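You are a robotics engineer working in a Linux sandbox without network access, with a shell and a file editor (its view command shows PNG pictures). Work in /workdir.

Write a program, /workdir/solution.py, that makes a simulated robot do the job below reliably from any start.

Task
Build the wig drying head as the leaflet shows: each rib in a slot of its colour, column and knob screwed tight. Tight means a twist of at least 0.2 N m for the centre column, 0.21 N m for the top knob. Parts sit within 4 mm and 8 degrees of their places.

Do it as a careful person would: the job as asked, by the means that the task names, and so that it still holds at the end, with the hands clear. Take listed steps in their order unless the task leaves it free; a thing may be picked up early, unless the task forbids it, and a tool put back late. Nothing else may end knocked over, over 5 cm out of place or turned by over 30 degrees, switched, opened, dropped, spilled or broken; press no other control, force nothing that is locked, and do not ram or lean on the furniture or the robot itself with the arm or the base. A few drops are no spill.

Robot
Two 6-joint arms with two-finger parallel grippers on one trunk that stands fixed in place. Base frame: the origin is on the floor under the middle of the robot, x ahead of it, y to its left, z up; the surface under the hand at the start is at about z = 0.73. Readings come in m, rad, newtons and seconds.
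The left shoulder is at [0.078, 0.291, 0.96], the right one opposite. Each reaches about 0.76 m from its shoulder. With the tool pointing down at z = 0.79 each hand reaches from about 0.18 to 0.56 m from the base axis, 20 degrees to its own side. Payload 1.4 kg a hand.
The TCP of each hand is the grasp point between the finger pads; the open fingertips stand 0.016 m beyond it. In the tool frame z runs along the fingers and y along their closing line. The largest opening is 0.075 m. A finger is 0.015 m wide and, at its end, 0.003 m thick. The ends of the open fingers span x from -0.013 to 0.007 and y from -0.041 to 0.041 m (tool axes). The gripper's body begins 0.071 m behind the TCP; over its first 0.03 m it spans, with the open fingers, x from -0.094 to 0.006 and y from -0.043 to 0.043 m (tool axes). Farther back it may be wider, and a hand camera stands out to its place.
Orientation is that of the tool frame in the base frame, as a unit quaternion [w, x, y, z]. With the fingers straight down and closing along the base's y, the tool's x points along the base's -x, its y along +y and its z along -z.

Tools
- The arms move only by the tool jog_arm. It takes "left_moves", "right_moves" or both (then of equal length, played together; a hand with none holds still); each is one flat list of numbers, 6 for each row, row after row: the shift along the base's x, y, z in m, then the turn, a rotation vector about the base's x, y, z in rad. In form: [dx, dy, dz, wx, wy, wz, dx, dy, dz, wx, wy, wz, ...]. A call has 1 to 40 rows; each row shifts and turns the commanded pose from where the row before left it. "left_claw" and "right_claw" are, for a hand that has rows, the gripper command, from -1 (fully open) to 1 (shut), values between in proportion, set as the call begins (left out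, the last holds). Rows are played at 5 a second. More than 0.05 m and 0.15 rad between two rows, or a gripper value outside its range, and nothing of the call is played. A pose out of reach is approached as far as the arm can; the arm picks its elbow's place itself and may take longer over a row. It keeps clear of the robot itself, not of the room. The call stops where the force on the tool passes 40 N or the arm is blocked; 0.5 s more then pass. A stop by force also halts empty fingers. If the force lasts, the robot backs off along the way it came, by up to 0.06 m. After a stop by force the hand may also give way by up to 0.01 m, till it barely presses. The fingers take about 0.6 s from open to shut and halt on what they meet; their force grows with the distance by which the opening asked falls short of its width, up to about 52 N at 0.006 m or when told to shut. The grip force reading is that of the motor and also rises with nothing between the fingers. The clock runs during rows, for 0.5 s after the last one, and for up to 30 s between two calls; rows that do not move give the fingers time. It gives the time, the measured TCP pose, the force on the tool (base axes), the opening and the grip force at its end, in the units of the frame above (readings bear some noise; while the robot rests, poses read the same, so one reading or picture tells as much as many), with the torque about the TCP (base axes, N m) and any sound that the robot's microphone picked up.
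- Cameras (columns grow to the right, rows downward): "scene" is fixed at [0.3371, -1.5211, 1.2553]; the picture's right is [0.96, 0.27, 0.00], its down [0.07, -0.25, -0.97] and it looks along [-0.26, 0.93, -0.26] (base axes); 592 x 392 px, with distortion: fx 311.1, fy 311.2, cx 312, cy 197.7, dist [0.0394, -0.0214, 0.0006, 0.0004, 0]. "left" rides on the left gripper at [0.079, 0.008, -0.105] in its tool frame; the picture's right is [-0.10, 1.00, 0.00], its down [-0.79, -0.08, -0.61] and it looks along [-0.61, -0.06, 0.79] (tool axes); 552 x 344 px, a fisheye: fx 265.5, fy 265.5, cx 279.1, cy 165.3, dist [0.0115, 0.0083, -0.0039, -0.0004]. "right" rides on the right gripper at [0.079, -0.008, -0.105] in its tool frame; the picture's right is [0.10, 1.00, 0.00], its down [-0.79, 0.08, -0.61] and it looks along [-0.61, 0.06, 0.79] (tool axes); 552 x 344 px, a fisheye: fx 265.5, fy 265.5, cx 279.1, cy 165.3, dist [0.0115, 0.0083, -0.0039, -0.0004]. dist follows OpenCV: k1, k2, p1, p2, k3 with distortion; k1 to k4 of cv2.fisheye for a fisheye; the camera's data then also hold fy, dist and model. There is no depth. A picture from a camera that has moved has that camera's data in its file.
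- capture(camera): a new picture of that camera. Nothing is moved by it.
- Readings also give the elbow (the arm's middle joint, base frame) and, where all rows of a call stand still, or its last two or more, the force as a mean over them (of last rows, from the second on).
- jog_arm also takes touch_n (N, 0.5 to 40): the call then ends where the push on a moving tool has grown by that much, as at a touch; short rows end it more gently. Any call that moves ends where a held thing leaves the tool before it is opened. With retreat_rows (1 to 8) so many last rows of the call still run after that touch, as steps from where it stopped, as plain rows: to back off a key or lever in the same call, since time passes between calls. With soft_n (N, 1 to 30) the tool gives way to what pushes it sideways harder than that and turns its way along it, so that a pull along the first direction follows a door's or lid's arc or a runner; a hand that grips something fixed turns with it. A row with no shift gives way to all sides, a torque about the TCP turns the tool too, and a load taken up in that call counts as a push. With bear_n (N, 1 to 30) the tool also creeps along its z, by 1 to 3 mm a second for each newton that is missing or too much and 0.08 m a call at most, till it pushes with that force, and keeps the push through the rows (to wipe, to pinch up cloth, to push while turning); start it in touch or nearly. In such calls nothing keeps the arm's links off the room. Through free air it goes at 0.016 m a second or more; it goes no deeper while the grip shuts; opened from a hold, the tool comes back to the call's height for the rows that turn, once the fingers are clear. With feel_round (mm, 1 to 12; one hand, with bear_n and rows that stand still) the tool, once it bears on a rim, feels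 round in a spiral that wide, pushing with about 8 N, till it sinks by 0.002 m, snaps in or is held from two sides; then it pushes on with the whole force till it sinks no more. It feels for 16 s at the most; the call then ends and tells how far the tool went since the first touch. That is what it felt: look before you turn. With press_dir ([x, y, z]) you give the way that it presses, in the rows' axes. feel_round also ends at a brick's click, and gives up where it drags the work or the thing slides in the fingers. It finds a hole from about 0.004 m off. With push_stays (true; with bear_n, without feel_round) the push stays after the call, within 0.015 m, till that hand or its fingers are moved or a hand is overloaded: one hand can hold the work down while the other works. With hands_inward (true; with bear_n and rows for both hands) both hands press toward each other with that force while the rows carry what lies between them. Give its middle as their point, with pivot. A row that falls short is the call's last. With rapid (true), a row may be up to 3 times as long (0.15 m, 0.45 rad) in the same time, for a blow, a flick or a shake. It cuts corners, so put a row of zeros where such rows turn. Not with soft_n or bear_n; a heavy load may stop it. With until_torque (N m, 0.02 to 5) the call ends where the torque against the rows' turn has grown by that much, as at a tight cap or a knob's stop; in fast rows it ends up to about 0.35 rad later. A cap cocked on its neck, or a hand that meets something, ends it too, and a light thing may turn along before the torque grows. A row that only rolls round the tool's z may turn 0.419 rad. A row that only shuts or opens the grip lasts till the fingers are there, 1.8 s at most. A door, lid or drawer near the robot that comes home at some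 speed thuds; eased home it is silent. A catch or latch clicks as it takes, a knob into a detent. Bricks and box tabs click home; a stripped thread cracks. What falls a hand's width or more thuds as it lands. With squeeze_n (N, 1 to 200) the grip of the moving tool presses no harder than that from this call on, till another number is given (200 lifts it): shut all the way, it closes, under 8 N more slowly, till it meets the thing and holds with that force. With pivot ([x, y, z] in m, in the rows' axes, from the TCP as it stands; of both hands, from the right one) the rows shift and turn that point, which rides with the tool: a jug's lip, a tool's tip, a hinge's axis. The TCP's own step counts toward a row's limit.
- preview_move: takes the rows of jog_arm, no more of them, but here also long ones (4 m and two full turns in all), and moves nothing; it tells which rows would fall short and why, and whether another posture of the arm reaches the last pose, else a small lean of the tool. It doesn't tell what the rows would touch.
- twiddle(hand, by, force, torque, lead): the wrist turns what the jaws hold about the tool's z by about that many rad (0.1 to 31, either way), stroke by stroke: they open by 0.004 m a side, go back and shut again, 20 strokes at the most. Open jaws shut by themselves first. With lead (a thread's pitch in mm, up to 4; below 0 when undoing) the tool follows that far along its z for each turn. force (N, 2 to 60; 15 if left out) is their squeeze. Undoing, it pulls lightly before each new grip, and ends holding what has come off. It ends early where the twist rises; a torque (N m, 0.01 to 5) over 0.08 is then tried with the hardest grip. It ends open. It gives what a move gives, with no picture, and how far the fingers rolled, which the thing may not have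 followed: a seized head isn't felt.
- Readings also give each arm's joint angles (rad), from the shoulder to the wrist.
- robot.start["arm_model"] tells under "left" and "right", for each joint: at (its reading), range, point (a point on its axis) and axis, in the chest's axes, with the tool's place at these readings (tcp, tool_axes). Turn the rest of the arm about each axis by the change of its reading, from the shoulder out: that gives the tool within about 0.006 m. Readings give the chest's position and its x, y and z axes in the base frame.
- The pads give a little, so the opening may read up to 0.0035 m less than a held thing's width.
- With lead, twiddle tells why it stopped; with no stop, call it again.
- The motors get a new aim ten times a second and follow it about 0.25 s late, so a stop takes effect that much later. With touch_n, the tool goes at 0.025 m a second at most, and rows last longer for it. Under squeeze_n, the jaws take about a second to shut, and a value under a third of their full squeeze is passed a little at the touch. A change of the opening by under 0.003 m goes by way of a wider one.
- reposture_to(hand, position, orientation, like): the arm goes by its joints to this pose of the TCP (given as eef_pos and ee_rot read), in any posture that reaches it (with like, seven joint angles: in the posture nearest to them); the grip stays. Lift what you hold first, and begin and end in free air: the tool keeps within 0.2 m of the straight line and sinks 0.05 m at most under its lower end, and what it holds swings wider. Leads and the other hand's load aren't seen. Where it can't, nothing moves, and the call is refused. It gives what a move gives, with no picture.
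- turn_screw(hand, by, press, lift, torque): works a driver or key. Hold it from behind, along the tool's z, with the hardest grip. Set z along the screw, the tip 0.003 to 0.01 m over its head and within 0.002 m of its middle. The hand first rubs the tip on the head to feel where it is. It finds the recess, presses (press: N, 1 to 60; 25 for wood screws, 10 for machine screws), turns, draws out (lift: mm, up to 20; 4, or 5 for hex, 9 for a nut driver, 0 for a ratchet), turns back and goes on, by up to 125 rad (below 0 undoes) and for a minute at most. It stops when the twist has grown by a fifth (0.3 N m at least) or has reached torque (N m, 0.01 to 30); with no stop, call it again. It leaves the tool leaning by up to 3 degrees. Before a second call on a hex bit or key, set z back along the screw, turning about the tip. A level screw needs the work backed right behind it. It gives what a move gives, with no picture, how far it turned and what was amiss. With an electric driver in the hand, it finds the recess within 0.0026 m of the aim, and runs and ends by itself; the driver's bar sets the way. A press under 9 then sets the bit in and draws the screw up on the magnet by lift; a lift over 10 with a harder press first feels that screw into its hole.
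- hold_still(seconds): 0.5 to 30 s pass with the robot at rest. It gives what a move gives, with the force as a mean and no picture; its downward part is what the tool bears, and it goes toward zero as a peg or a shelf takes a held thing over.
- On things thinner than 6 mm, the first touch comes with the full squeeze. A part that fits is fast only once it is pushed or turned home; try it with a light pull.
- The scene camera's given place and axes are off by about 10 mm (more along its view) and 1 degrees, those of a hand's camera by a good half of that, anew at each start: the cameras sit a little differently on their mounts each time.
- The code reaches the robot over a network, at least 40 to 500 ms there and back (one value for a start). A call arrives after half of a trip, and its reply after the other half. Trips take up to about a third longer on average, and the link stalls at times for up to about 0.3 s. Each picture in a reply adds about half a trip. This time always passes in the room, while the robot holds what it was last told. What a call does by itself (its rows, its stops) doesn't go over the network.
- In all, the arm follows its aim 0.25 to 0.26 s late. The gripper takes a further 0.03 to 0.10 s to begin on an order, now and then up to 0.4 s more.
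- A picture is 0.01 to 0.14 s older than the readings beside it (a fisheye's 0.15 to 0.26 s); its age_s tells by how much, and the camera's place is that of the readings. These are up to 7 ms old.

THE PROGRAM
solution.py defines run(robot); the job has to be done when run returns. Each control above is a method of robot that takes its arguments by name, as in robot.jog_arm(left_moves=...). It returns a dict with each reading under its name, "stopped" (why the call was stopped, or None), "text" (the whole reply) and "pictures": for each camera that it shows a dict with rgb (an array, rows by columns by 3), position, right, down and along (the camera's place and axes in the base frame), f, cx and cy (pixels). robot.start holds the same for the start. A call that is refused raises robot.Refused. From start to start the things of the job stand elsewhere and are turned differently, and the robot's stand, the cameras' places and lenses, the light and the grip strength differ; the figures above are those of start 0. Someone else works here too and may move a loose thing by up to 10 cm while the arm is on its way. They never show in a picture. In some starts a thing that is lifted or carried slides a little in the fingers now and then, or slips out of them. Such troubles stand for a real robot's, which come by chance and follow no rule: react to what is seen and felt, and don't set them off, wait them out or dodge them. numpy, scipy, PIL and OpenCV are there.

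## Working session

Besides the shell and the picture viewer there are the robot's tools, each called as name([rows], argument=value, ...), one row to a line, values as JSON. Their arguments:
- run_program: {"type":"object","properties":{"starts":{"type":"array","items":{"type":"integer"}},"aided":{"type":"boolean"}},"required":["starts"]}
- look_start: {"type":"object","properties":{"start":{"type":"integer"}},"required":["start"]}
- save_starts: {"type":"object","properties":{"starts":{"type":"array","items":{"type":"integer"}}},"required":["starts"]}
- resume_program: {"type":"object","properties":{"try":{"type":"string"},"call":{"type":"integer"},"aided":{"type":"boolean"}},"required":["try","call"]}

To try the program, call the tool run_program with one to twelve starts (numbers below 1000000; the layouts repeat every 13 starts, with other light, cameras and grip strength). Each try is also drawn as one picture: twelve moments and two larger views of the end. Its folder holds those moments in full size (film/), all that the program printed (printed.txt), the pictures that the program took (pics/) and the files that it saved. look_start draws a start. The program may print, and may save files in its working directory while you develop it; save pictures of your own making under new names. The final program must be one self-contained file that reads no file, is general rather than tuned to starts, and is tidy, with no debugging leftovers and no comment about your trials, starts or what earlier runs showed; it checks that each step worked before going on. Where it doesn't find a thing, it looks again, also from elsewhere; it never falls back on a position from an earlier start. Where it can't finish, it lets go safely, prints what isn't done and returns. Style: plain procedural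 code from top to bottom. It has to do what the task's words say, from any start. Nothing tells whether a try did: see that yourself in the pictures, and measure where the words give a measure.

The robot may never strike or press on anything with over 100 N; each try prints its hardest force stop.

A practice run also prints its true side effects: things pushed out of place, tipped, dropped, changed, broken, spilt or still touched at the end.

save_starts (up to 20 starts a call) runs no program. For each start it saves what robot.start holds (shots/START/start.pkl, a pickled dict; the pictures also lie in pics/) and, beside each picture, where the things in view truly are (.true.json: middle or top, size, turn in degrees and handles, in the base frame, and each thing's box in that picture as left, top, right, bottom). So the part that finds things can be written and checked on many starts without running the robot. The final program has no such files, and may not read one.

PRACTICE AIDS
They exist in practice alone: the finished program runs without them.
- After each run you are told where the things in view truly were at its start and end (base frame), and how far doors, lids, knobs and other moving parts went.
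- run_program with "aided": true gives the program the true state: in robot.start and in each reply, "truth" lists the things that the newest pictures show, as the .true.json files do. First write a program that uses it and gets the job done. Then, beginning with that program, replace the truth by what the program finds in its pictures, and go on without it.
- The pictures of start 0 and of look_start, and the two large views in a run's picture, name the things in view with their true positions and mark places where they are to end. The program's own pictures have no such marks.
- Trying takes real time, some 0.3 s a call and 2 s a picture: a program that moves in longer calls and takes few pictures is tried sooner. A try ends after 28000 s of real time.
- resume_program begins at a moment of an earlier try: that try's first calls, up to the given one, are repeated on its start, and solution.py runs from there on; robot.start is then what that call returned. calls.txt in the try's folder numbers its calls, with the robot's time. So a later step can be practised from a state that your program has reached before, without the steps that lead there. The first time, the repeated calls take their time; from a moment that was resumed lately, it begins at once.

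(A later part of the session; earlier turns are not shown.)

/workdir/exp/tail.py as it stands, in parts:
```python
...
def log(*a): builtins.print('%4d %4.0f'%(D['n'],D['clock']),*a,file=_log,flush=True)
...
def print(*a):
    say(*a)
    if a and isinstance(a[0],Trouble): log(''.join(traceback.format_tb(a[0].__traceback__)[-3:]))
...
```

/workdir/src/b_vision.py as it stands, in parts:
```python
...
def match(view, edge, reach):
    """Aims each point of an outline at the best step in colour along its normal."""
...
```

run_program(starts=[108,109,110,111,112,113,114,115,116,117,118,119], aided=true)

```text
start 108: the program ran to its end; ended at 1440 s after 605 calls; force stops 0; side effects: none; picture: runs/033_start108/film.png
truly, at the start (base frame, m): iron foot middle [0.47, 0.065, 0.786], turned -55.0 degrees; drip dish middle [0.254, 0.158, 0.739], turned -55.0 degrees; neck sleeve middle [0.254, 0.334, 0.75], turned -79.0 degrees; slotted hub middle [0.494, -0.153, 0.743], turned -80.0 degrees; narrow rib middle [0.368, 0.334, 0.8], turned 14.0 degrees; medium rib middle [0.351, 0.422, 0.8], turned 14.0 degrees; wide rib middle [0.366, 0.38, 0.8], turned 14.0 degrees; medium rib middle [0.383, 0.291, 0.8], turned 14.0 degrees; narrow rib middle [0.701, -0.089, 0.8], turned 17.0 degrees; medium rib middle [0.692, -0.044, 0.8], turned 17.0 degrees; wide rib middle [0.737, -0.172, 0.8], turned 17.0 degrees; medium rib middle [0.719, -0.13, 0.8], turned 17.0 degrees; crown ring middle [0.636, -0.3, 0.736], turned -73.0 degrees; centre column middle [0.506, -0.273, 0.791], turned -20.0 degrees; top knob middle [0.222, 0.397, 0.739], turned -20.0 degrees; rib holder middle [0.37, 0.357, 0.739], turned -76.0 degrees
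truly, at the end (base frame, m): iron foot middle [0.325, 0.041, 0.786], turned -68.0 degrees; drip dish middle [0.324, 0.042, 0.755], turned 40.0 degrees; neck sleeve middle [0.325, 0.042, 0.784], turned -147.0 degrees; slotted hub middle [0.325, 0.041, 0.817], turned -69.0 degrees; narrow rib middle [0.342, -0.001, 0.868], turned -68.0 degrees; medium rib middle [0.371, 0.021, 0.868], turned -23.0 degrees; wide rib middle [0.377, 0.062, 0.868], turned 21.0 degrees; medium rib middle [0.304, -0.005, 0.868], turned -114.0 degrees; narrow rib middle [0.308, 0.084, 0.868], turned 111.0 degrees; medium rib middle [0.279, 0.062, 0.868], turned 156.0 degrees; wide rib middle [0.273, 0.021, 0.868], turned -159.0 degrees; medium rib middle [0.345, 0.088, 0.868], turned 66.0 degrees; crown ring middle [0.326, 0.042, 0.935], turned -40.0 degrees; centre column middle [0.325, 0.041, 0.891], turned -3.0 degrees; top knob middle [0.325, 0.041, 0.95], turned 61.0 degrees; rib holder middle [0.37, 0.357, 0.739], turned -76.0 degrees
60 the sleeve is not where it was
167 the column is tight: 0.40 N m
235 the pink does not go in
466 the yellow does not go in
601 the knob is tight: 0.33 N m
605 ALL DONE clock 1440

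start 109: the program ran to its end; ended at 1559 s after 663 calls; force stops 0; side effects: none; picture: runs/033_start109/film.png
truly, at the start (base frame, m): iron foot middle [0.474, 0.033, 0.786], turned -73.0 degrees; drip dish middle [0.254, 0.158, 0.739], turned -55.0 degrees; neck sleeve middle [0.247, 0.286, 0.75], turned -45.0 degrees; slotted hub middle [0.481, -0.171, 0.743], turned -55.0 degrees; narrow rib middle [0.373, 0.326, 0.8], turned 9.0 degrees; medium rib middle [0.364, 0.416, 0.8], turned 9.0 degrees; wide rib middle [0.376, 0.372, 0.8], turned 9.0 degrees; medium rib middle [0.385, 0.282, 0.8], turned 9.0 degrees; narrow rib middle [0.687, -0.088, 0.8], turned 16.0 degrees; medium rib middle [0.679, -0.044, 0.8], turned 16.0 degrees; wide rib middle [0.721, -0.172, 0.8], turned 16.0 degrees; medium rib middle [0.704, -0.13, 0.8], turned 16.0 degrees; crown ring middle [0.648, -0.334, 0.736], turned -70.0 degrees; centre column middle [0.506, -0.3, 0.791], turned -46.0 degrees; top knob middle [0.223, 0.408, 0.739], turned -30.0 degrees; rib holder middle [0.377, 0.349, 0.739], turned -81.0 degrees
truly, at the end (base frame, m): iron foot middle [0.323, 0.047, 0.786], turned -66.0 degrees; drip dish middle [0.322, 0.046, 0.755], turned -137.0 degrees; neck sleeve middle [0.323, 0.047, 0.784], turned 40.0 degrees; slotted hub middle [0.324, 0.046, 0.817], turned -67.0 degrees; narrow rib middle [0.342, 0.004, 0.868], turned -66.0 degrees; medium rib middle [0.304, 0.0, 0.868], turned -112.0 degrees; wide rib middle [0.375, 0.068, 0.868], turned 23.0 degrees; medium rib middle [0.371, 0.027, 0.868], turned -21.0 degrees; narrow rib middle [0.305, 0.089, 0.868], turned 113.0 degrees; medium rib middle [0.277, 0.066, 0.868], turned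 158.0 degrees; wide rib middle [0.27, 0.029, 0.868], turned -157.0 degrees; medium rib middle [0.342, 0.094, 0.868], turned 68.0 degrees; crown ring middle [0.324, 0.047, 0.935], turned -23.0 degrees; centre column middle [0.323, 0.047, 0.891], turned -30.0 degrees; top knob middle [0.323, 0.047, 0.95], turned 51.0 degrees; rib holder middle [0.377, 0.349, 0.739], turned -81.0 degrees
177 the column is tight: 0.40 N m
396 the purple does not go in
659 the knob is tight: 0.43 N m
663 ALL DONE clock 1559

start 110: the program ran to its end; ended at 1269 s after 532 calls; force stops 0; side effects: none; picture: runs/033_start110/film.png
truly, at the start (base frame, m): iron foot middle [0.457, 0.05, 0.786], turned -90.0 degrees; drip dish middle [0.254, 0.158, 0.739], turned -55.0 degrees; neck sleeve middle [0.232, 0.325, 0.75], turned -22.0 degrees; slotted hub middle [0.474, -0.139, 0.743], turned -91.0 degrees; narrow rib middle [0.418, 0.256, 0.8], turned 68.0 degrees; medium rib middle [0.337, 0.294, 0.8], turned 68.0 degrees; wide rib middle [0.38, 0.282, 0.8], turned 68.0 degrees; medium rib middle [0.462, 0.244, 0.8], turned 68.0 degrees; narrow rib middle [0.702, -0.096, 0.8], turned 14.0 degrees; medium rib middle [0.696, -0.051, 0.8], turned 14.0 degrees; wide rib middle [0.734, -0.181, 0.8], turned 14.0 degrees; medium rib middle [0.718, -0.138, 0.8], turned 14.0 degrees; crown ring middle [0.682, -0.328, 0.736], turned -21.0 degrees; centre column middle [0.544, -0.334, 0.791], turned -69.0 degrees; top knob middle [0.264, 0.423, 0.739], turned -55.0 degrees; rib holder middle [0.4, 0.272, 0.739], turned -22.0 degrees
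truly, at the end (base frame, m): iron foot middle [0.313, 0.027, 0.786], turned -73.0 degrees; drip dish middle [0.313, 0.028, 0.755], turned 73.0 degrees; slotted hub middle [0.313, 0.027, 0.817], turned -73.0 degrees; narrow rib middle [0.327, -0.018, 0.868], turned -73.0 degrees; medium rib middle [0.358, 0.003, 0.868], turned -28.0 degrees; wide rib middle [0.366, 0.043, 0.868], turned 17.0 degrees; medium rib middle [0.29, -0.018, 0.868], turned -118.0 degrees; narrow rib middle [0.3, 0.07, 0.868], turned 107.0 degrees; medium rib middle [0.337, 0.071, 0.868], turned 62.0 degrees; wide rib middle [0.26, 0.01, 0.868], turned -163.0 degrees; medium rib middle [0.269, 0.05, 0.868], turned 151.0 degrees; crown ring middle [0.314, 0.027, 0.935], turned 59.0 degrees; centre column middle [0.313, 0.027, 0.891], turned -20.0 degrees; top knob middle [0.313, 0.027, 0.95], turned 42.0 degrees; rib holder middle [0.401, 0.271, 0.739], turned -22.0 degrees
47 the foot is not where it was
174 the column is tight: 0.31 N m
528 the knob is tight: 0.47 N m
532 ALL DONE clock 1269

start 111: the program ran to its end; ended at 1171 s after 510 calls; force stops 0; side effects: none; picture: runs/033_start111/film.png
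truly, at the start (base frame, m): iron foot middle [0.47, 0.065, 0.786], turned -55.0 degrees; drip dish middle [0.254, 0.158, 0.739], turned -55.0 degrees; neck sleeve middle [0.234, 0.344, 0.75], turned -20.0 degrees; slotted hub middle [0.48, -0.16, 0.743], turned -55.0 degrees; narrow rib middle [0.412, 0.28, 0.8], turned 64.0 degrees; medium rib middle [0.333, 0.325, 0.8], turned 64.0 degrees; wide rib middle [0.376, 0.309, 0.8], turned 64.0 degrees; medium rib middle [0.454, 0.264, 0.8], turned 64.0 degrees; narrow rib middle [0.669, -0.119, 0.8], turned 34.0 degrees; medium rib middle [0.648, -0.079, 0.8], turned 34.0 degrees; wide rib middle [0.728, -0.187, 0.8], turned 34.0 degrees; medium rib middle [0.699, -0.153, 0.8], turned 34.0 degrees; crown ring middle [0.637, -0.344, 0.736], turned -63.0 degrees; centre column middle [0.55, -0.32, 0.791], turned -67.0 degrees; top knob middle [0.297, 0.431, 0.739], turned -86.0 degrees; rib holder middle [0.395, 0.297, 0.739], turned -26.0 degrees
truly, at the end (base frame, m): iron foot middle [0.32, 0.039, 0.786], turned -67.0 degrees; drip dish middle [0.32, 0.04, 0.755], turned -156.0 degrees; slotted hub middle [0.32, 0.039, 0.817], turned -69.0 degrees; narrow rib middle [0.336, -0.004, 0.868], turned -68.0 degrees; medium rib middle [0.366, 0.019, 0.868], turned -23.0 degrees; wide rib middle [0.372, 0.06, 0.868], turned 21.0 degrees; medium rib middle [0.299, -0.007, 0.868], turned -114.0 degrees; narrow rib middle [0.303, 0.082, 0.868], turned 111.0 degrees; medium rib middle [0.34, 0.086, 0.868], turned 66.0 degrees; wide rib middle [0.268, 0.019, 0.868], turned -159.0 degrees; medium rib middle [0.275, 0.064, 0.868], turned 156.0 degrees; crown ring middle [0.32, 0.04, 0.935], turned -13.0 degrees; centre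 column middle [0.32, 0.039, 0.891], turned -18.0 degrees; top knob middle [0.32, 0.039, 0.95], turned 118.0 degrees; rib holder middle [0.395, 0.297, 0.739], turned -26.0 degrees
159 the column is tight: 0.40 N m
506 the knob is tight: 0.33 N m
510 ALL DONE clock 1171

start 112: the program ran to its end; ended at 1295 s after 622 calls; force stops 0; side effects: none; picture: runs/033_start112/film.png
truly, at the start (base frame, m): iron foot middle [0.47, 0.065, 0.786], turned -55.0 degrees; drip dish middle [0.254, 0.158, 0.739], turned -55.0 degrees; neck sleeve middle [0.181, 0.249, 0.75], turned -37.0 degrees; slotted hub middle [0.488, -0.155, 0.743], turned -57.0 degrees; narrow rib middle [0.336, 0.334, 0.8], turned 7.0 degrees; medium rib middle [0.331, 0.424, 0.8], turned 7.0 degrees; wide rib middle [0.341, 0.38, 0.8], turned 7.0 degrees; medium rib middle [0.346, 0.29, 0.8], turned 7.0 degrees; narrow rib middle [0.685, -0.114, 0.8], turned 45.0 degrees; medium rib middle [0.656, -0.079, 0.8], turned 45.0 degrees; wide rib middle [0.756, -0.17, 0.8], turned 45.0 degrees; medium rib middle [0.72, -0.142, 0.8], turned 45.0 degrees; crown ring middle [0.655, -0.298, 0.736], turned -88.0 degrees; centre column middle [0.523, -0.34, 0.791], turned -51.0 degrees; top knob middle [0.23, 0.466, 0.739], turned -70.0 degrees; rib holder middle [0.341, 0.358, 0.739], turned -83.0 degrees
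truly, at the end (base frame, m): iron foot middle [0.328, 0.046, 0.786], turned -66.0 degrees; drip dish middle [0.327, 0.045, 0.755], turned -127.0 degrees; slotted hub middle [0.328, 0.046, 0.817], turned -69.0 degrees; narrow rib middle [0.344, 0.003, 0.868], turned -68.0 degrees; medium rib middle [0.307, 0.0, 0.868], turned -114.0 degrees; wide rib middle [0.379, 0.066, 0.868], turned 21.0 degrees; medium rib middle [0.374, 0.026, 0.868], turned -23.0 degrees; narrow rib middle [0.311, 0.089, 0.868], turned 111.0 degrees; medium rib middle [0.348, 0.093, 0.868], turned 66.0 degrees; wide rib middle [0.276, 0.026, 0.868], turned -159.0 degrees; medium rib middle [0.281, 0.067, 0.868], turned 156.0 degrees; crown ring middle [0.328, 0.047, 0.935], turned -51.0 degrees; centre column middle [0.328, 0.046, 0.891], turned -3.0 degrees; top knob middle [0.328, 0.046, 0.95], turned 14.0 degrees; rib holder middle [0.341, 0.358, 0.739], turned -84.0 degrees
22 the dish is not where it was
176 the column is tight: 0.36 N m
618 the knob is tight: 0.40 N m
622 ALL DONE clock 1295

start 113: the program ran to its end; ended at 1512 s after 681 calls; force stops 0; side effects: none; picture: runs/033_start113/film.png
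truly, at the start (base frame, m): iron foot middle [0.47, 0.065, 0.786], turned -55.0 degrees; drip dish middle [0.254, 0.158, 0.739], turned -55.0 degrees; neck sleeve middle [0.252, 0.342, 0.75], turned -27.0 degrees; slotted hub middle [0.481, -0.171, 0.743], turned -55.0 degrees; narrow rib middle [0.35, 0.315, 0.8], turned 3.0 degrees; medium rib middle [0.351, 0.406, 0.8], turned 3.0 degrees; wide rib middle [0.358, 0.361, 0.8], turned 3.0 degrees; medium rib middle [0.357, 0.271, 0.8], turned 3.0 degrees; narrow rib middle [0.664, -0.11, 0.8], turned 58.0 degrees; medium rib middle [0.629, -0.082, 0.8], turned 58.0 degrees; wide rib middle [0.746, -0.149, 0.8], turned 58.0 degrees; medium rib middle [0.705, -0.129, 0.8], turned 58.0 degrees; crown ring middle [0.726, -0.301, 0.736], turned -61.0 degrees; centre column middle [0.523, -0.32, 0.791], turned -47.0 degrees; top knob middle [0.193, 0.327, 0.739], turned -45.0 degrees; rib holder middle [0.357, 0.338, 0.739], turned -87.0 degrees
truly, at the end (base frame, m): iron foot middle [0.318, 0.04, 0.786], turned -68.0 degrees; drip dish middle [0.318, 0.04, 0.755], turned -123.0 degrees; neck sleeve middle [0.318, 0.041, 0.784], turned -93.0 degrees; slotted hub middle [0.318, 0.04, 0.817], turned -70.0 degrees; narrow rib middle [0.334, -0.003, 0.868], turned -70.0 degrees; medium rib middle [0.297, -0.006, 0.868], turned -115.0 degrees; wide rib middle [0.37, 0.059, 0.868], turned 20.0 degrees; medium rib middle [0.364, 0.019, 0.868], turned -25.0 degrees; narrow rib middle [0.302, 0.083, 0.868], turned 110.0 degrees; medium rib middle [0.339, 0.086, 0.868], turned 66.0 degrees; wide rib middle [0.266, 0.021, 0.868], turned -160.0 degrees; medium rib middle [0.272, 0.062, 0.868], turned 155.0 degrees;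 crown ring middle [0.318, 0.042, 0.935], turned 18.0 degrees; centre column middle [0.318, 0.04, 0.891], turned -1.0 degrees; top knob middle [0.318, 0.04, 0.95], turned 6.0 degrees; rib holder middle [0.357, 0.338, 0.739], turned -87.0 degrees
21 the dish is not where it was
184 the column is tight: 0.32 N m
355 the left hand was stopped: out of reach
375 the left hand was stopped: out of reach
396 the left hand was stopped: out of reach
411 the purple does not go in
677 the knob is tight: 0.45 N m
681 ALL DONE clock 1512

start 114: the program ran to its end; ended at 1544 s after 667 calls; force stops 0; side effects: none; picture: runs/033_start114/film.png
truly, at the start (base frame, m): iron foot middle [0.453, 0.036, 0.786], turned -83.0 degrees; drip dish middle [0.252, 0.173, 0.739], turned -58.0 degrees; neck sleeve middle [0.25, 0.314, 0.75], turned -83.0 degrees; slotted hub middle [0.481, -0.171, 0.743], turned -55.0 degrees; narrow rib middle [0.401, 0.302, 0.8], turned 30.0 degrees; medium rib middle [0.36, 0.383, 0.8], turned 30.0 degrees; wide rib middle [0.387, 0.346, 0.8], turned 30.0 degrees; medium rib middle [0.428, 0.266, 0.8], turned 30.0 degrees; narrow rib middle [0.664, -0.126, 0.8], turned 2.0 degrees; medium rib middle [0.668, -0.081, 0.8], turned 2.0 degrees; wide rib middle [0.676, -0.216, 0.8], turned 2.0 degrees; medium rib middle [0.67, -0.171, 0.8], turned 2.0 degrees; crown ring middle [0.67, -0.338, 0.736], turned -34.0 degrees; centre column middle [0.511, -0.334, 0.791], turned -36.0 degrees; top knob middle [0.248, 0.416, 0.739], turned -53.0 degrees; rib holder middle [0.397, 0.326, 0.739], turned -60.0 degrees
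truly, at the end (base frame, m): iron foot middle [0.316, 0.041, 0.786], turned -87.0 degrees; drip dish middle [0.315, 0.042, 0.755], turned 50.0 degrees; slotted hub middle [0.316, 0.041, 0.817], turned -90.0 degrees; narrow rib middle [0.316, -0.005, 0.868], turned -90.0 degrees; medium rib middle [0.352, 0.005, 0.868], turned -45.0 degrees; wide rib middle [0.26, 0.045, 0.868], turned 180.0 degrees; medium rib middle [0.28, 0.005, 0.868], turned -135.0 degrees; narrow rib middle [0.316, 0.087, 0.868], turned 89.0 degrees; medium rib middle [0.28, 0.077, 0.868], turned 135.0 degrees; wide rib middle [0.371, 0.04, 0.868], turned 0.0 degrees; medium rib middle [0.352, 0.077, 0.868], turned 45.0 degrees; crown ring middle [0.316, 0.042, 0.935], turned -23.0 degrees; centre column middle [0.316, 0.041, 0.891], turned -34.0 degrees; top knob middle [0.316, 0.041, 0.95], turned -29.0 degrees; rib holder middle [0.397, 0.326, 0.739], turned -60.0 degrees
44 the foot is not where it was
71 the sleeve is not where it was
80 the sleeve is not where it was
189 the column is tight: 0.41 N m
424 the yellow does not go in
428 the right hand was stopped: out of reach
430 the right hand was stopped: out of reach
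432 the right hand was stopped: out of reach
434 the right hand was stopped: out of reach
434 no place for the right hand to go to
634 the fingers have missed the knob
663 the knob is tight: 0.76 N m
667 ALL DONE clock 1544

start 115: the program ran to its end; ended at 1429 s after 564 calls; force stops 0; side effects: none; picture: runs/033_start115/film.png
truly, at the start (base frame, m): iron foot middle [0.474, 0.071, 0.786], turned -71.0 degrees; drip dish middle [0.254, 0.158, 0.739], turned -55.0 degrees; neck sleeve middle [0.28, 0.295, 0.75], turned -69.0 degrees; slotted hub middle [0.477, -0.155, 0.743], turned -66.0 degrees; narrow rib middle [0.393, 0.334, 0.8], turned 9.0 degrees; medium rib middle [0.383, 0.424, 0.8], turned 9.0 degrees; wide rib middle [0.396, 0.38, 0.8], turned 9.0 degrees; medium rib middle [0.405, 0.29, 0.8], turned 9.0 degrees; narrow rib middle [0.662, -0.151, 0.8], turned 57.0 degrees; medium rib middle [0.627, -0.122, 0.8], turned 57.0 degrees; wide rib middle [0.743, -0.191, 0.8], turned 57.0 degrees; medium rib middle [0.703, -0.171, 0.8], turned 57.0 degrees; crown ring middle [0.601, -0.309, 0.736], turned -63.0 degrees; centre column middle [0.52, -0.34, 0.791], turned -22.0 degrees; top knob middle [0.259, 0.396, 0.739], turned -69.0 degrees; rib holder middle [0.397, 0.358, 0.739], turned -81.0 degrees
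truly, at the end (base frame, m): iron foot middle [0.311, 0.045, 0.786], turned -68.0 degrees; drip dish middle [0.31, 0.045, 0.755], turned 126.0 degrees; slotted hub middle [0.311, 0.045, 0.817], turned -69.0 degrees; narrow rib middle [0.327, 0.002, 0.868], turned -69.0 degrees; medium rib middle [0.357, 0.024, 0.868], turned -24.0 degrees; wide rib middle [0.364, 0.065, 0.868], turned 21.0 degrees; medium rib middle [0.29, -0.001, 0.868], turned -115.0 degrees; narrow rib middle [0.295, 0.088, 0.868], turned 110.0 degrees; medium rib middle [0.332, 0.091, 0.868], turned 66.0 degrees; wide rib middle [0.259, 0.026, 0.868], turned -159.0 degrees; medium rib middle [0.265, 0.066, 0.868], turned 156.0 degrees; crown ring middle [0.312, 0.046, 0.935], turned 20.0 degrees; centre column middle [0.311, 0.045, 0.891], turned 13.0 degrees; top knob middle [0.311, 0.045, 0.95], turned 150.0 degrees; rib holder middle [0.397, 0.358, 0.739], turned -81.0 degrees
55 the left hand was stopped: stopped in row 1 (left hand): the held thing left the tool; the commanded pose is now the measured one
58 the foot is not where it was
190 the column is tight: 0.36 N m
468 the crown is not where it was
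560 the knob is tight: 0.36 N m
564 ALL DONE clock 1429

start 116: the program ran to its end; ended at 1573 s after 582 calls; force stops 0; side effects: none; picture: runs/033_start116/film.png
truly, at the start (base frame, m): iron foot middle [0.471, 0.046, 0.786], turned -61.0 degrees; drip dish middle [0.254, 0.166, 0.739], turned -84.0 degrees; neck sleeve middle [0.203, 0.28, 0.75], turned -56.0 degrees; slotted hub middle [0.481, -0.171, 0.743], turned -55.0 degrees; narrow rib middle [0.366, 0.315, 0.8], turned 46.0 degrees; medium rib middle [0.305, 0.381, 0.8], turned 46.0 degrees; wide rib middle [0.341, 0.354, 0.8], turned 46.0 degrees; medium rib middle [0.402, 0.287, 0.8], turned 46.0 degrees; narrow rib middle [0.641, -0.111, 0.8], turned 19.0 degrees; medium rib middle [0.631, -0.067, 0.8], turned 19.0 degrees; wide rib middle [0.68, -0.193, 0.8], turned 19.0 degrees; medium rib middle [0.661, -0.152, 0.8], turned 19.0 degrees; crown ring middle [0.702, -0.321, 0.736], turned -90.0 degrees; centre column middle [0.514, -0.342, 0.791], turned -39.0 degrees; top knob middle [0.215, 0.45, 0.739], turned -21.0 degrees; rib holder middle [0.356, 0.336, 0.739], turned -44.0 degrees
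truly, at the end (base frame, m): iron foot middle [0.319, 0.031, 0.786], turned -73.0 degrees; drip dish middle [0.318, 0.032, 0.755], turned 29.0 degrees; slotted hub middle [0.318, 0.031, 0.817], turned -75.0 degrees; narrow rib middle [0.325, -0.015, 0.868], turned -75.0 degrees; medium rib middle [0.293, -0.013, 0.868], turned -120.0 degrees; wide rib middle [0.373, 0.045, 0.868], turned 15.0 degrees; medium rib middle [0.365, 0.01, 0.868], turned -30.0 degrees; narrow rib middle [0.307, 0.075, 0.868], turned 105.0 degrees; medium rib middle [0.344, 0.075, 0.868], turned 60.0 degrees; wide rib middle [0.265, 0.017, 0.868], turned -166.0 degrees; medium rib middle [0.275, 0.056, 0.868], turned 150.0 degrees; crown ring middle [0.319, 0.032, 0.935], turned -67.0 degrees; centre column middle [0.319, 0.031, 0.891], turned 0.0 degrees; top knob middle [0.319, 0.031, 0.95], turned 24.0 degrees; rib holder middle [0.356, 0.336, 0.739], turned -44.0 degrees
161 the column is tight: 0.32 N m
394 the yellow does not go in
578 the knob is tight: 0.39 N m
582 ALL DONE clock 1572

start 117: the program ran to its end; ended at 690 s after 301 calls; force stops 0; side effects: dh rib is still touched; picture: runs/033_start117/film.png
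truly, at the start (base frame, m): iron foot middle [0.476, 0.07, 0.786], turned -19.0 degrees; drip dish middle [0.254, 0.158, 0.739], turned -55.0 degrees; neck sleeve middle [0.234, 0.305, 0.75], turned -81.0 degrees; slotted hub middle [0.471, -0.155, 0.743], turned -39.0 degrees; narrow rib middle [0.359, 0.293, 0.8], turned 20.0 degrees; medium rib middle [0.332, 0.379, 0.8], turned 20.0 degrees; wide rib middle [0.352, 0.339, 0.8], turned 20.0 degrees; medium rib middle [0.379, 0.252, 0.8], turned 20.0 degrees; narrow rib middle [0.721, -0.094, 0.8], turned 43.0 degrees; medium rib middle [0.693, -0.058, 0.8], turned 43.0 degrees; wide rib middle [0.789, -0.153, 0.8], turned 43.0 degrees; medium rib middle [0.755, -0.124, 0.8], turned 43.0 degrees; crown ring middle [0.66, -0.273, 0.736], turned -22.0 degrees; centre column middle [0.519, -0.297, 0.791], turned -68.0 degrees; top knob middle [0.177, 0.419, 0.739], turned -21.0 degrees; rib holder middle [0.358, 0.317, 0.739], turned -70.0 degrees
truly, at the end (base frame, m): iron foot middle [0.32, 0.031, 0.786], turned -22.0 degrees; drip dish middle [0.32, 0.032, 0.755], turned 58.0 degrees; neck sleeve middle [0.319, 0.032, 0.784], turned 30.0 degrees; slotted hub middle [0.32, 0.031, 0.817], turned -22.0 degrees; narrow rib middle [0.359, 0.293, 0.8], turned 20.0 degrees; medium rib middle [0.332, 0.379, 0.8], turned 20.0 degrees; wide rib middle [0.352, 0.339, 0.8], turned 20.0 degrees; medium rib middle [0.379, 0.252, 0.8], turned 20.0 degrees; narrow rib middle [0.278, 0.048, 0.895], turned 157.0 degrees; medium rib middle [0.691, -0.058, 0.8], turned 42.0 degrees; wide rib middle [0.341, 0.083, 0.868], turned 68.0 degrees; medium rib middle [0.3, 0.078, 0.868], turned 113.0 degrees; crown ring middle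 [0.66, -0.273, 0.736], turned -22.0 degrees; centre column middle [0.32, 0.031, 0.891], turned -32.0 degrees; top knob middle [0.177, 0.419, 0.739], turned -21.0 degrees; rib holder middle [0.358, 0.317, 0.739], turned -70.0 degrees
175 the column is tight: 0.33 N m
277 no room to start the yellow
281 no room to start the yellow
285 no room to start the yellow
289 no room to start the yellow
293 no room to start the yellow
297 no room to start the yellow
301 no room to start the yellow
301 17, in run
    persist(STEPS[k])
    ~~~~~~~^^^^^^^^^^
  File "solution.py", line 2013, in persist
    raise Trouble(f"giving up at the step '{step}'")
<run_path>.Trouble: giving up at the step 'rib'

start 118: the program ran to its end; ended at 1280 s after 622 calls; force stops 0; side effects: none; picture: runs/033_start118/film.png
truly, at the start (base frame, m): iron foot middle [0.47, 0.065, 0.786], turned -55.0 degrees; drip dish middle [0.254, 0.158, 0.739], turned -55.0 degrees; neck sleeve middle [0.222, 0.279, 0.75], turned -91.0 degrees; slotted hub middle [0.474, -0.155, 0.743], turned -52.0 degrees; narrow rib middle [0.405, 0.355, 0.8], turned 15.0 degrees; medium rib middle [0.387, 0.443, 0.8], turned 15.0 degrees; wide rib middle [0.404, 0.401, 0.8], turned 15.0 degrees; medium rib middle [0.422, 0.313, 0.8], turned 15.0 degrees; narrow rib middle [0.674, -0.104, 0.8], turned 36.0 degrees; medium rib middle [0.651, -0.064, 0.8], turned 36.0 degrees; wide rib middle [0.735, -0.17, 0.8], turned 36.0 degrees; medium rib middle [0.705, -0.137, 0.8], turned 36.0 degrees; crown ring middle [0.675, -0.329, 0.736], turned -25.0 degrees; centre column middle [0.533, -0.342, 0.791], turned -38.0 degrees; top knob middle [0.219, 0.353, 0.739], turned -38.0 degrees; rib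 holder middle [0.407, 0.379, 0.739], turned -75.0 degrees
truly, at the end (base frame, m): iron foot middle [0.316, 0.037, 0.786], turned -70.0 degrees; drip dish middle [0.315, 0.038, 0.755], turned -155.0 degrees; slotted hub middle [0.316, 0.036, 0.817], turned -71.0 degrees; narrow rib middle [0.33, -0.007, 0.868], turned -71.0 degrees; medium rib middle [0.361, 0.014, 0.868], turned -27.0 degrees; wide rib middle [0.368, 0.055, 0.868], turned 19.0 degrees; medium rib middle [0.293, -0.009, 0.868], turned -116.0 degrees; narrow rib middle [0.301, 0.08, 0.868], turned 109.0 degrees; medium rib middle [0.338, 0.082, 0.868], turned 63.0 degrees; wide rib middle [0.263, 0.019, 0.868], turned -161.0 degrees; medium rib middle [0.27, 0.059, 0.868], turned 154.0 degrees; crown ring middle [0.316, 0.037, 0.935], turned 35.0 degrees; centre column middle [0.316, 0.037, 0.891], turned 5.0 degrees; top knob middle [0.316, 0.037, 0.95], turned 4.0 degrees; rib holder middle [0.407, 0.379, 0.739], turned -75.0 degrees
171 the column is tight: 0.35 N m
472 the yellow does not go in
618 the knob is tight: 0.35 N m
622 ALL DONE clock 1280

start 119: the program ran to its end; ended at 1486 s after 672 calls; force stops 1, the hardest at 43 N; side effects: none; picture: runs/033_start119/film.png
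truly, at the start (base frame, m): iron foot middle [0.483, 0.034, 0.786], turned -93.0 degrees; drip dish middle [0.254, 0.158, 0.739], turned -55.0 degrees; neck sleeve middle [0.2, 0.288, 0.75], turned -57.0 degrees; slotted hub middle [0.473, -0.158, 0.743], turned -56.0 degrees; narrow rib middle [0.365, 0.289, 0.8], turned 27.0 degrees; medium rib middle [0.329, 0.372, 0.8], turned 27.0 degrees; wide rib middle [0.353, 0.334, 0.8], turned 27.0 degrees; medium rib middle [0.389, 0.251, 0.8], turned 27.0 degrees; narrow rib middle [0.653, -0.11, 0.8], turned 42.0 degrees; medium rib middle [0.626, -0.073, 0.8], turned 42.0 degrees; wide rib middle [0.721, -0.17, 0.8], turned 42.0 degrees; medium rib middle [0.687, -0.14, 0.8], turned 42.0 degrees; crown ring middle [0.714, -0.309, 0.736], turned -24.0 degrees; centre column middle [0.542, -0.311, 0.791], turned -22.0 degrees; top knob middle [0.273, 0.465, 0.739], turned -85.0 degrees; rib holder middle [0.362, 0.313, 0.739], turned -63.0 degrees
truly, at the end (base frame, m): iron foot middle [0.323, 0.035, 0.786], turned -111.0 degrees; drip dish middle [0.322, 0.036, 0.755], turned -173.0 degrees; slotted hub middle [0.324, 0.035, 0.817], turned -114.0 degrees; narrow rib middle [0.305, -0.007, 0.868], turned -114.0 degrees; medium rib middle [0.342, -0.012, 0.868], turned -69.0 degrees; wide rib middle [0.375, 0.013, 0.868], turned -24.0 degrees; medium rib middle [0.371, 0.054, 0.868], turned 21.0 degrees; narrow rib middle [0.342, 0.078, 0.868], turned 66.0 degrees; medium rib middle [0.276, 0.017, 0.868], turned -159.0 degrees; wide rib middle [0.273, 0.058, 0.868], turned 156.0 degrees; medium rib middle [0.306, 0.083, 0.868], turned 111.0 degrees; crown ring middle [0.323, 0.036, 0.935], turned 51.0 degrees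; centre column middle [0.323, 0.035, 0.891], turned 12.0 degrees; top knob middle [0.323, 0.035, 0.95], turned 104.0 degrees; rib holder middle [0.362, 0.313, 0.739], turned -63.0 degrees
29 no room to start the dish
48 the foot is not where it was
60 the foot is not where it was
86 the left hand was stopped: stopped in row 3 (left hand): the force on the tool passed its limit at 43 N (the readings are from after the stop); the commanded pose is now the measured one
202 the column is tight: 0.38 N m
415 the left hand was stopped: out of reach
434 the left hand was stopped: out of reach
453 the left hand was stopped: out of reach
466 the yellow does not go in
570 no room to start the crown
575 no room to start the crown
668 the knob is tight: 0.40 N m
672 ALL DONE clock 1486
```

```bash
cd /workdir; cat ins.py | head -30; python3 ins.py 33 | cut -c1-400
```

```text
"""ins.py run: one line per thread_in: outcome of each attempt"""
import sys,glob,re
for d in sorted(glob.glob('/workdir/runs/%03d_*'%int(sys.argv[1]))):
    L=[l for l in open(d+'/log.txt') if re.match(r' *\d+ +\d+ ',l)]
    out=[];cur=None
    split=any(' want ' in l for l in L)
    for l in L:
        w=l.split()
        if w[2:4]==['>','thread_in']: cur=[w[0],w[4][0]+':'+w[5][:4],0,False]; out.append(cur)
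        elif cur and w[2:4]==['>','push_home']: cur[2]+=1
        elif cur and w[2:4]==['>','check_seat']: cur[3]=True
    print(d[-3:],'S' if split else '-',' '.join('%s%s'%(c[1],('' if c[2]==1 else '(%d@%s)'%(c[2],c[0])) if c[3] else '[X@%s]'%c[0]) for c in out))
108 - l:dish l:slee r:hub r:colu l:pink[X@194] l:pink(2@240) l:purp(2@279) l:yell l:purp l:purp(2@378) l:purp l:yell[X@430] l:yell l:pink r:crow l:knob(2@540)
109 S r:dish l:slee r:hub r:colu l:purp l:pink l:yell l:purp l:purp[X@336] l:purp(3@400) l:purp(5@445) l:yell(3@507) l:pink r:crow l:knob
110 - l:dish l:slee r:hub r:colu l:purp l:pink l:yell l:purp l:purp(2@336) l:yell(2@369) l:pink l:purp r:crow(2@448) l:knob
111 - l:dish l:slee r:hub r:colu l:pink l:purp(2@223) l:yell l:purp l:purp l:yell(4@342) l:pink l:purp r:crow l:knob
112 S r:dish l:slee r:hub r:colu l:pink l:purp(2@240) l:yell(3@287) l:purp l:purp l:pink(3@393) l:purp(6@439) l:yell r:crow l:knob
113 S r:dish l:slee r:hub r:colu l:pink l:purp l:yell l:purp l:purp[X@349] l:purp(4@415) l:pink(3@469) l:purp l:yell r:crow l:knob(3@600)
114 S l:dish l:slee r:hub r:colu l:purp l:yell l:purp r:pink l:purp l:yell[X@367] l:yell l:pink l:purp(4@491) r:crow l:knob
115 S l:dish l:slee r:hub r:colu l:pink l:purp l:yell l:purp l:purp l:purp(2@373) l:yell(3@408) l:pink r:crow l:knob
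116 - l:dish l:slee r:hub r:colu l:pink l:purp(2@223) l:yell l:purp l:purp(3@317) l:yell[X@354] l:yell(3@399) l:pink l:purp r:crow l:knob
117 S l:dish l:slee r:hub r:colu(2@128) l:pink l:purp l:yell[X@277] l:yell[X@281] l:yell[X@285] l:yell[X@289] l:yell[X@293] l:yell[X@297] l:yell[X@301]
118 S l:dish l:slee r:hub r:colu l:pink l:purp(2@240) l:yell l:purp l:purp(2@349) l:purp l:yell[X@414] l:yell l:pink r:crow l:knob
119 S l:dish[X@29] l:dish l:slee r:hub r:colu(2@155) l:pink l:purp l:yell(2@303) l:purp l:purp(2@373) l:yell[X@409] l:yell(2@471) l:pink(2@507) l:purp r:crow[X@570] r:crow[X@575] r:crow(2@580) l:knob
```

View /workdir/runs/033_start111/film.png

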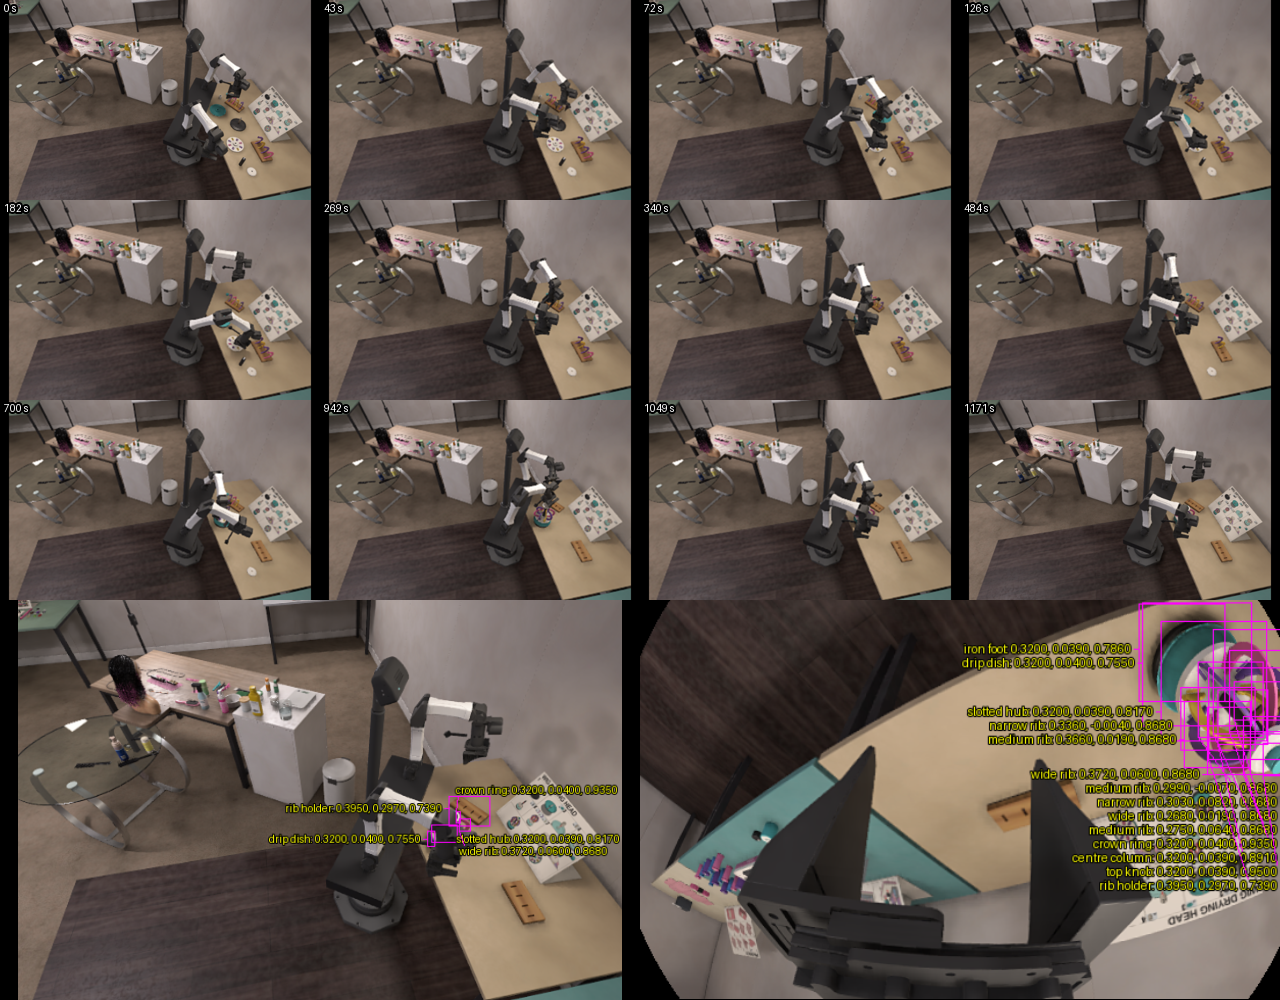

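```bash
cd /workdir; cat > w1.py <<'E'
"""w1.py run from to: compact per-attempt view of rib ways"""
import sys,re,glob,numpy as np
r,s=sys.argv[1].split('_'); L=[l for l in open(glob.glob('/workdir/runs/%03d_start%s'%(int(r),s))[0]+'/log.txt') if re.match(r' *\d+ +\d+ ',l)]
num=lambda s:np.array([float(v) for v in s.split()])
out='';hub=None
for l in L:
    n=int(l.split()[0])
    if not int(sys.argv[2])<=n<=int(sys.argv[3]): continue
    if ' jog_arm ' in l: F=num(re.search(r'F \[([^\]]*)\]',l)[1])
    m=re.search(r'want \[([^\]]*)\] is \[([^\]]*)\] lean (\S+)',l)
    if m:
        w,i=num(m[1]),num(m[2]); out+=' (%g,%g)>%.1f,%.1f,%.1f F%.0f'%(round(w[0]),round(w[1]),*i,F[2])
    if '> push_home' in l: out+=' |'; ph=1
    if 'standing' in l and out.endswith('|'): out+=' '+l.split('standing')[1].strip()
    if '> lift_out' in l or '> check_seat' in l: print(n,out,'OK' if 'check' in l else ''); out=''
E
python3 w1.py 33_109 336 400;  python3 w1.py 33_112 439 500; python3 w1.py 33_118 414 480; python3 w1.py 33_114 367 430
```

```text
345  (-3,4)>-3.1,2.9,16.4 F1 (-3,4)>-2.0,4.4,11.6 F4 (-3,-2)>-0.4,2.5,11.6 F3 (0,0)>-1.7,1.5,10.5 F6 | [-1.7  1.5 10.5] lean 0.8 
355  (-3,-4)>-1.1,-1.4,18.5 F0 (-3,-4)>-1.1,-1.8,13.0 F3 (-3,2)>-4.1,3.6,11.1 F2 (0,0)>-2.2,2.2,10.5 F6 | [-2.2  2.2 10.5] lean 0.9 
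365  (-4,4)>-4.6,5.0,20.4 F-2 (-4,4)>-3.4,4.2,11.7 F3 (-4,-1)>-2.2,2.1,11.8 F3 (-1,1)>-2.7,0.7,10.7 F7 | [-2.7  0.7 10.7] lean 0.7 
376  (-4,-4)>-4.5,-4.0,19.2 F2 (-4,-4)>-2.4,-3.6,12.6 F4 (-4,1)>-6.1,3.6,11.5 F0 (-1,-1)>-3.8,1.9,10.5 F6 | [-3.8  1.9 10.5] lean 0.8 
385  (-2,4)>-2.2,3.5,18.8 F1 (-2,4)>-2.0,4.3,12.3 F3 (-2,-2)>-0.9,2.5,12.9 F4 (1,0)>-1.4,1.7,11.1 F4 | [-1.4  1.7 11.1] lean 0.6 
394  (-4,-4)>-1.5,-2.9,19.3 F2 (-4,-4)>-1.4,-2.7,13.2 F5 (-4,1)>-4.8,2.3,11.4 F1 (0,-1)>-2.8,1.4,11.2 F7 | [-2.8  1.4 11.2] lean 1.0 
447  (-3,4)>-2.5,3.7,19.5 F-1 (-3,4)>-1.6,2.1,12.3 F6 (-3,-2)>-3.1,-2.6,11.1 F0 (0,0)>-2.2,0.4,11.0 F7 | [-2.2  0.4 11. ] lean 0.3 
456  (-3,-4)>-2.8,-3.7,15.5 F-0 (-3,-4)>-3.3,-3.7,12.7 F5 (-3,2)>-2.8,2.2,11.0 F1 (0,0)>-2.7,-1.8,11.5 F7 | [-2.7 -1.8 11.5] lean 0.6 
465  (-2,3)>-5.1,4.7,17.1 F0 (-2,3)>-2.1,2.6,12.9 F5 (-2,-2)>-4.4,-2.6,11.3 F-0 (1,0)>-3.1,0.4,11.0 F6 | [-3.1  0.4 11. ] lean 0.6 
474  (-4,-4)>-4.4,-4.7,19.5 F-1 (-4,-4)>-5.2,-3.4,13.0 F2 (-4,2)>-4.3,3.1,10.6 F3 (-1,0)>-4.2,-1.2,11.8 F6 | [-4.2 -1.2 11.8] lean 0.7 
483  (-3,4)>-2.3,4.7,19.4 F-1 (-3,4)>-0.2,2.8,13.1 F4 (-3,-1)>-2.8,-3.3,11.1 F2 (0,1)>-1.9,0.2,11.2 F7 | [-1.9  0.2 11.2] lean 0.4 
497  (-2,-4)>1.3,-4.9,18.6 F-2 (-2,-4)>-0.9,-4.2,13.0 F2 (-2,2)>-0.3,2.9,11.4 F3 (1,0)>-0.0,-1.5,0.3 F3 | [-0.  -1.5  0.3] lean 0.5 OK
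421  (-3,-4)>-0.6,-3.5,17.4 F1 (-3,-4)>-1.3,-2.7,13.6 F2 (-3,2)>-2.1,2.2,11.5 F2 (0,0)>-0.2,-1.5,12.0 F8 | [-0.2 -1.5 12. ] lean 0.2 
432  (-3,4)>-2.0,3.0,18.8 F-1 (-3,4)>-1.7,2.4,12.0 F6 (-3,-2)>-1.4,-2.5,11.0 F2 (0,0)>-1.7,0.4,10.5 F7 | [-1.7  0.4 10.5] lean 0.1 
441  (-4,-2)>-2.2,-1.5,20.1 F-1 (-4,-2)>-3.5,-2.1,12.1 F7 (-4,3)>-4.0,2.2,10.6 F-0 (-1,1)>-2.1,-1.3,11.2 F7 | [-2.1 -1.3 11.2] lean 0.1 
451  (-4,3)>-2.2,2.9,18.4 F2 (-4,3)>-2.1,4.5,12.6 F4 (-4,-2)>-2.2,-3.4,12.2 F1 (0,0)>-1.6,0.4,10.9 F6 | [-1.6  0.4 10.9] lean 0.5 
460  (-3,-4)>-2.2,-2.3,19.5 F-1 (-3,-4)>-0.1,-4.5,12.4 F6 (-3,1)>-3.5,2.4,10.8 F2 (0,-1)>-0.4,-1.3,11.6 F7 | [-0.4 -1.3 11.6] lean 0.2 
470  (-4,3)>-3.3,3.4,17.2 F-1 (-4,3)>-3.7,3.2,12.8 F5 (-4,-2)>-2.0,-4.1,12.3 F5 (-1,0)>-2.5,-1.3,10.9 F7 | [-2.5 -1.3 10.9] lean 0.1 
375  (-3,4)>-3.6,3.0,17.1 F1 (-3,4)>-3.2,2.6,12.8 F4 (-3,-2)>-2.8,-2.8,11.1 F2 (0,0)>-2.8,0.6,10.9 F6 | [-2.8  0.6 10.9] lean 0.6 
386  (-3,4)>-3.3,3.1,16.5 F1 (-3,4)>-3.4,2.9,12.4 F4 (-3,-2)>-2.2,-2.4,10.8 F3 (0,0)>-2.5,0.6,10.4 F6 | [-2.5  0.6 10.4] lean 0.7 
395  (-2,5)>-2.8,4.6,16.5 F0 (-2,5)>-2.6,4.2,13.3 F1 (-2,-1)>-1.9,-2.0,11.4 F3 (1,1)>-2.2,1.1,11.2 F6 | [-2.2  1.1 11.2] lean 0.4 
404  (-3,2)>1.4,2.8,18.3 F-1 (-3,2)>-4.3,1.0,11.2 F1 (-3,-3)>-3.1,-2.2,11.4 F3 (0,-1)>-3.1,0.8,11.1 F6 | [-3.1  0.8 11.1] lean 0.8 
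413  (-3,2)>-1.5,2.2,18.4 F0 (-3,2)>-3.2,1.4,11.4 F4 (-3,-4)>-2.8,-1.7,11.3 F2 (0,-2)>-1.7,1.0,11.0 F6 | [-1.7  1.  11. ] lean 1.0 
422  (-3,3)>-2.5,3.3,19.9 F-1 (-3,3)>-2.8,3.0,12.6 F6 (-3,-2)>-3.0,-2.3,11.4 F2 (0,0)>-2.7,0.9,11.2 F6 | [-2.7  0.9 11.2] lean 0.6 
```

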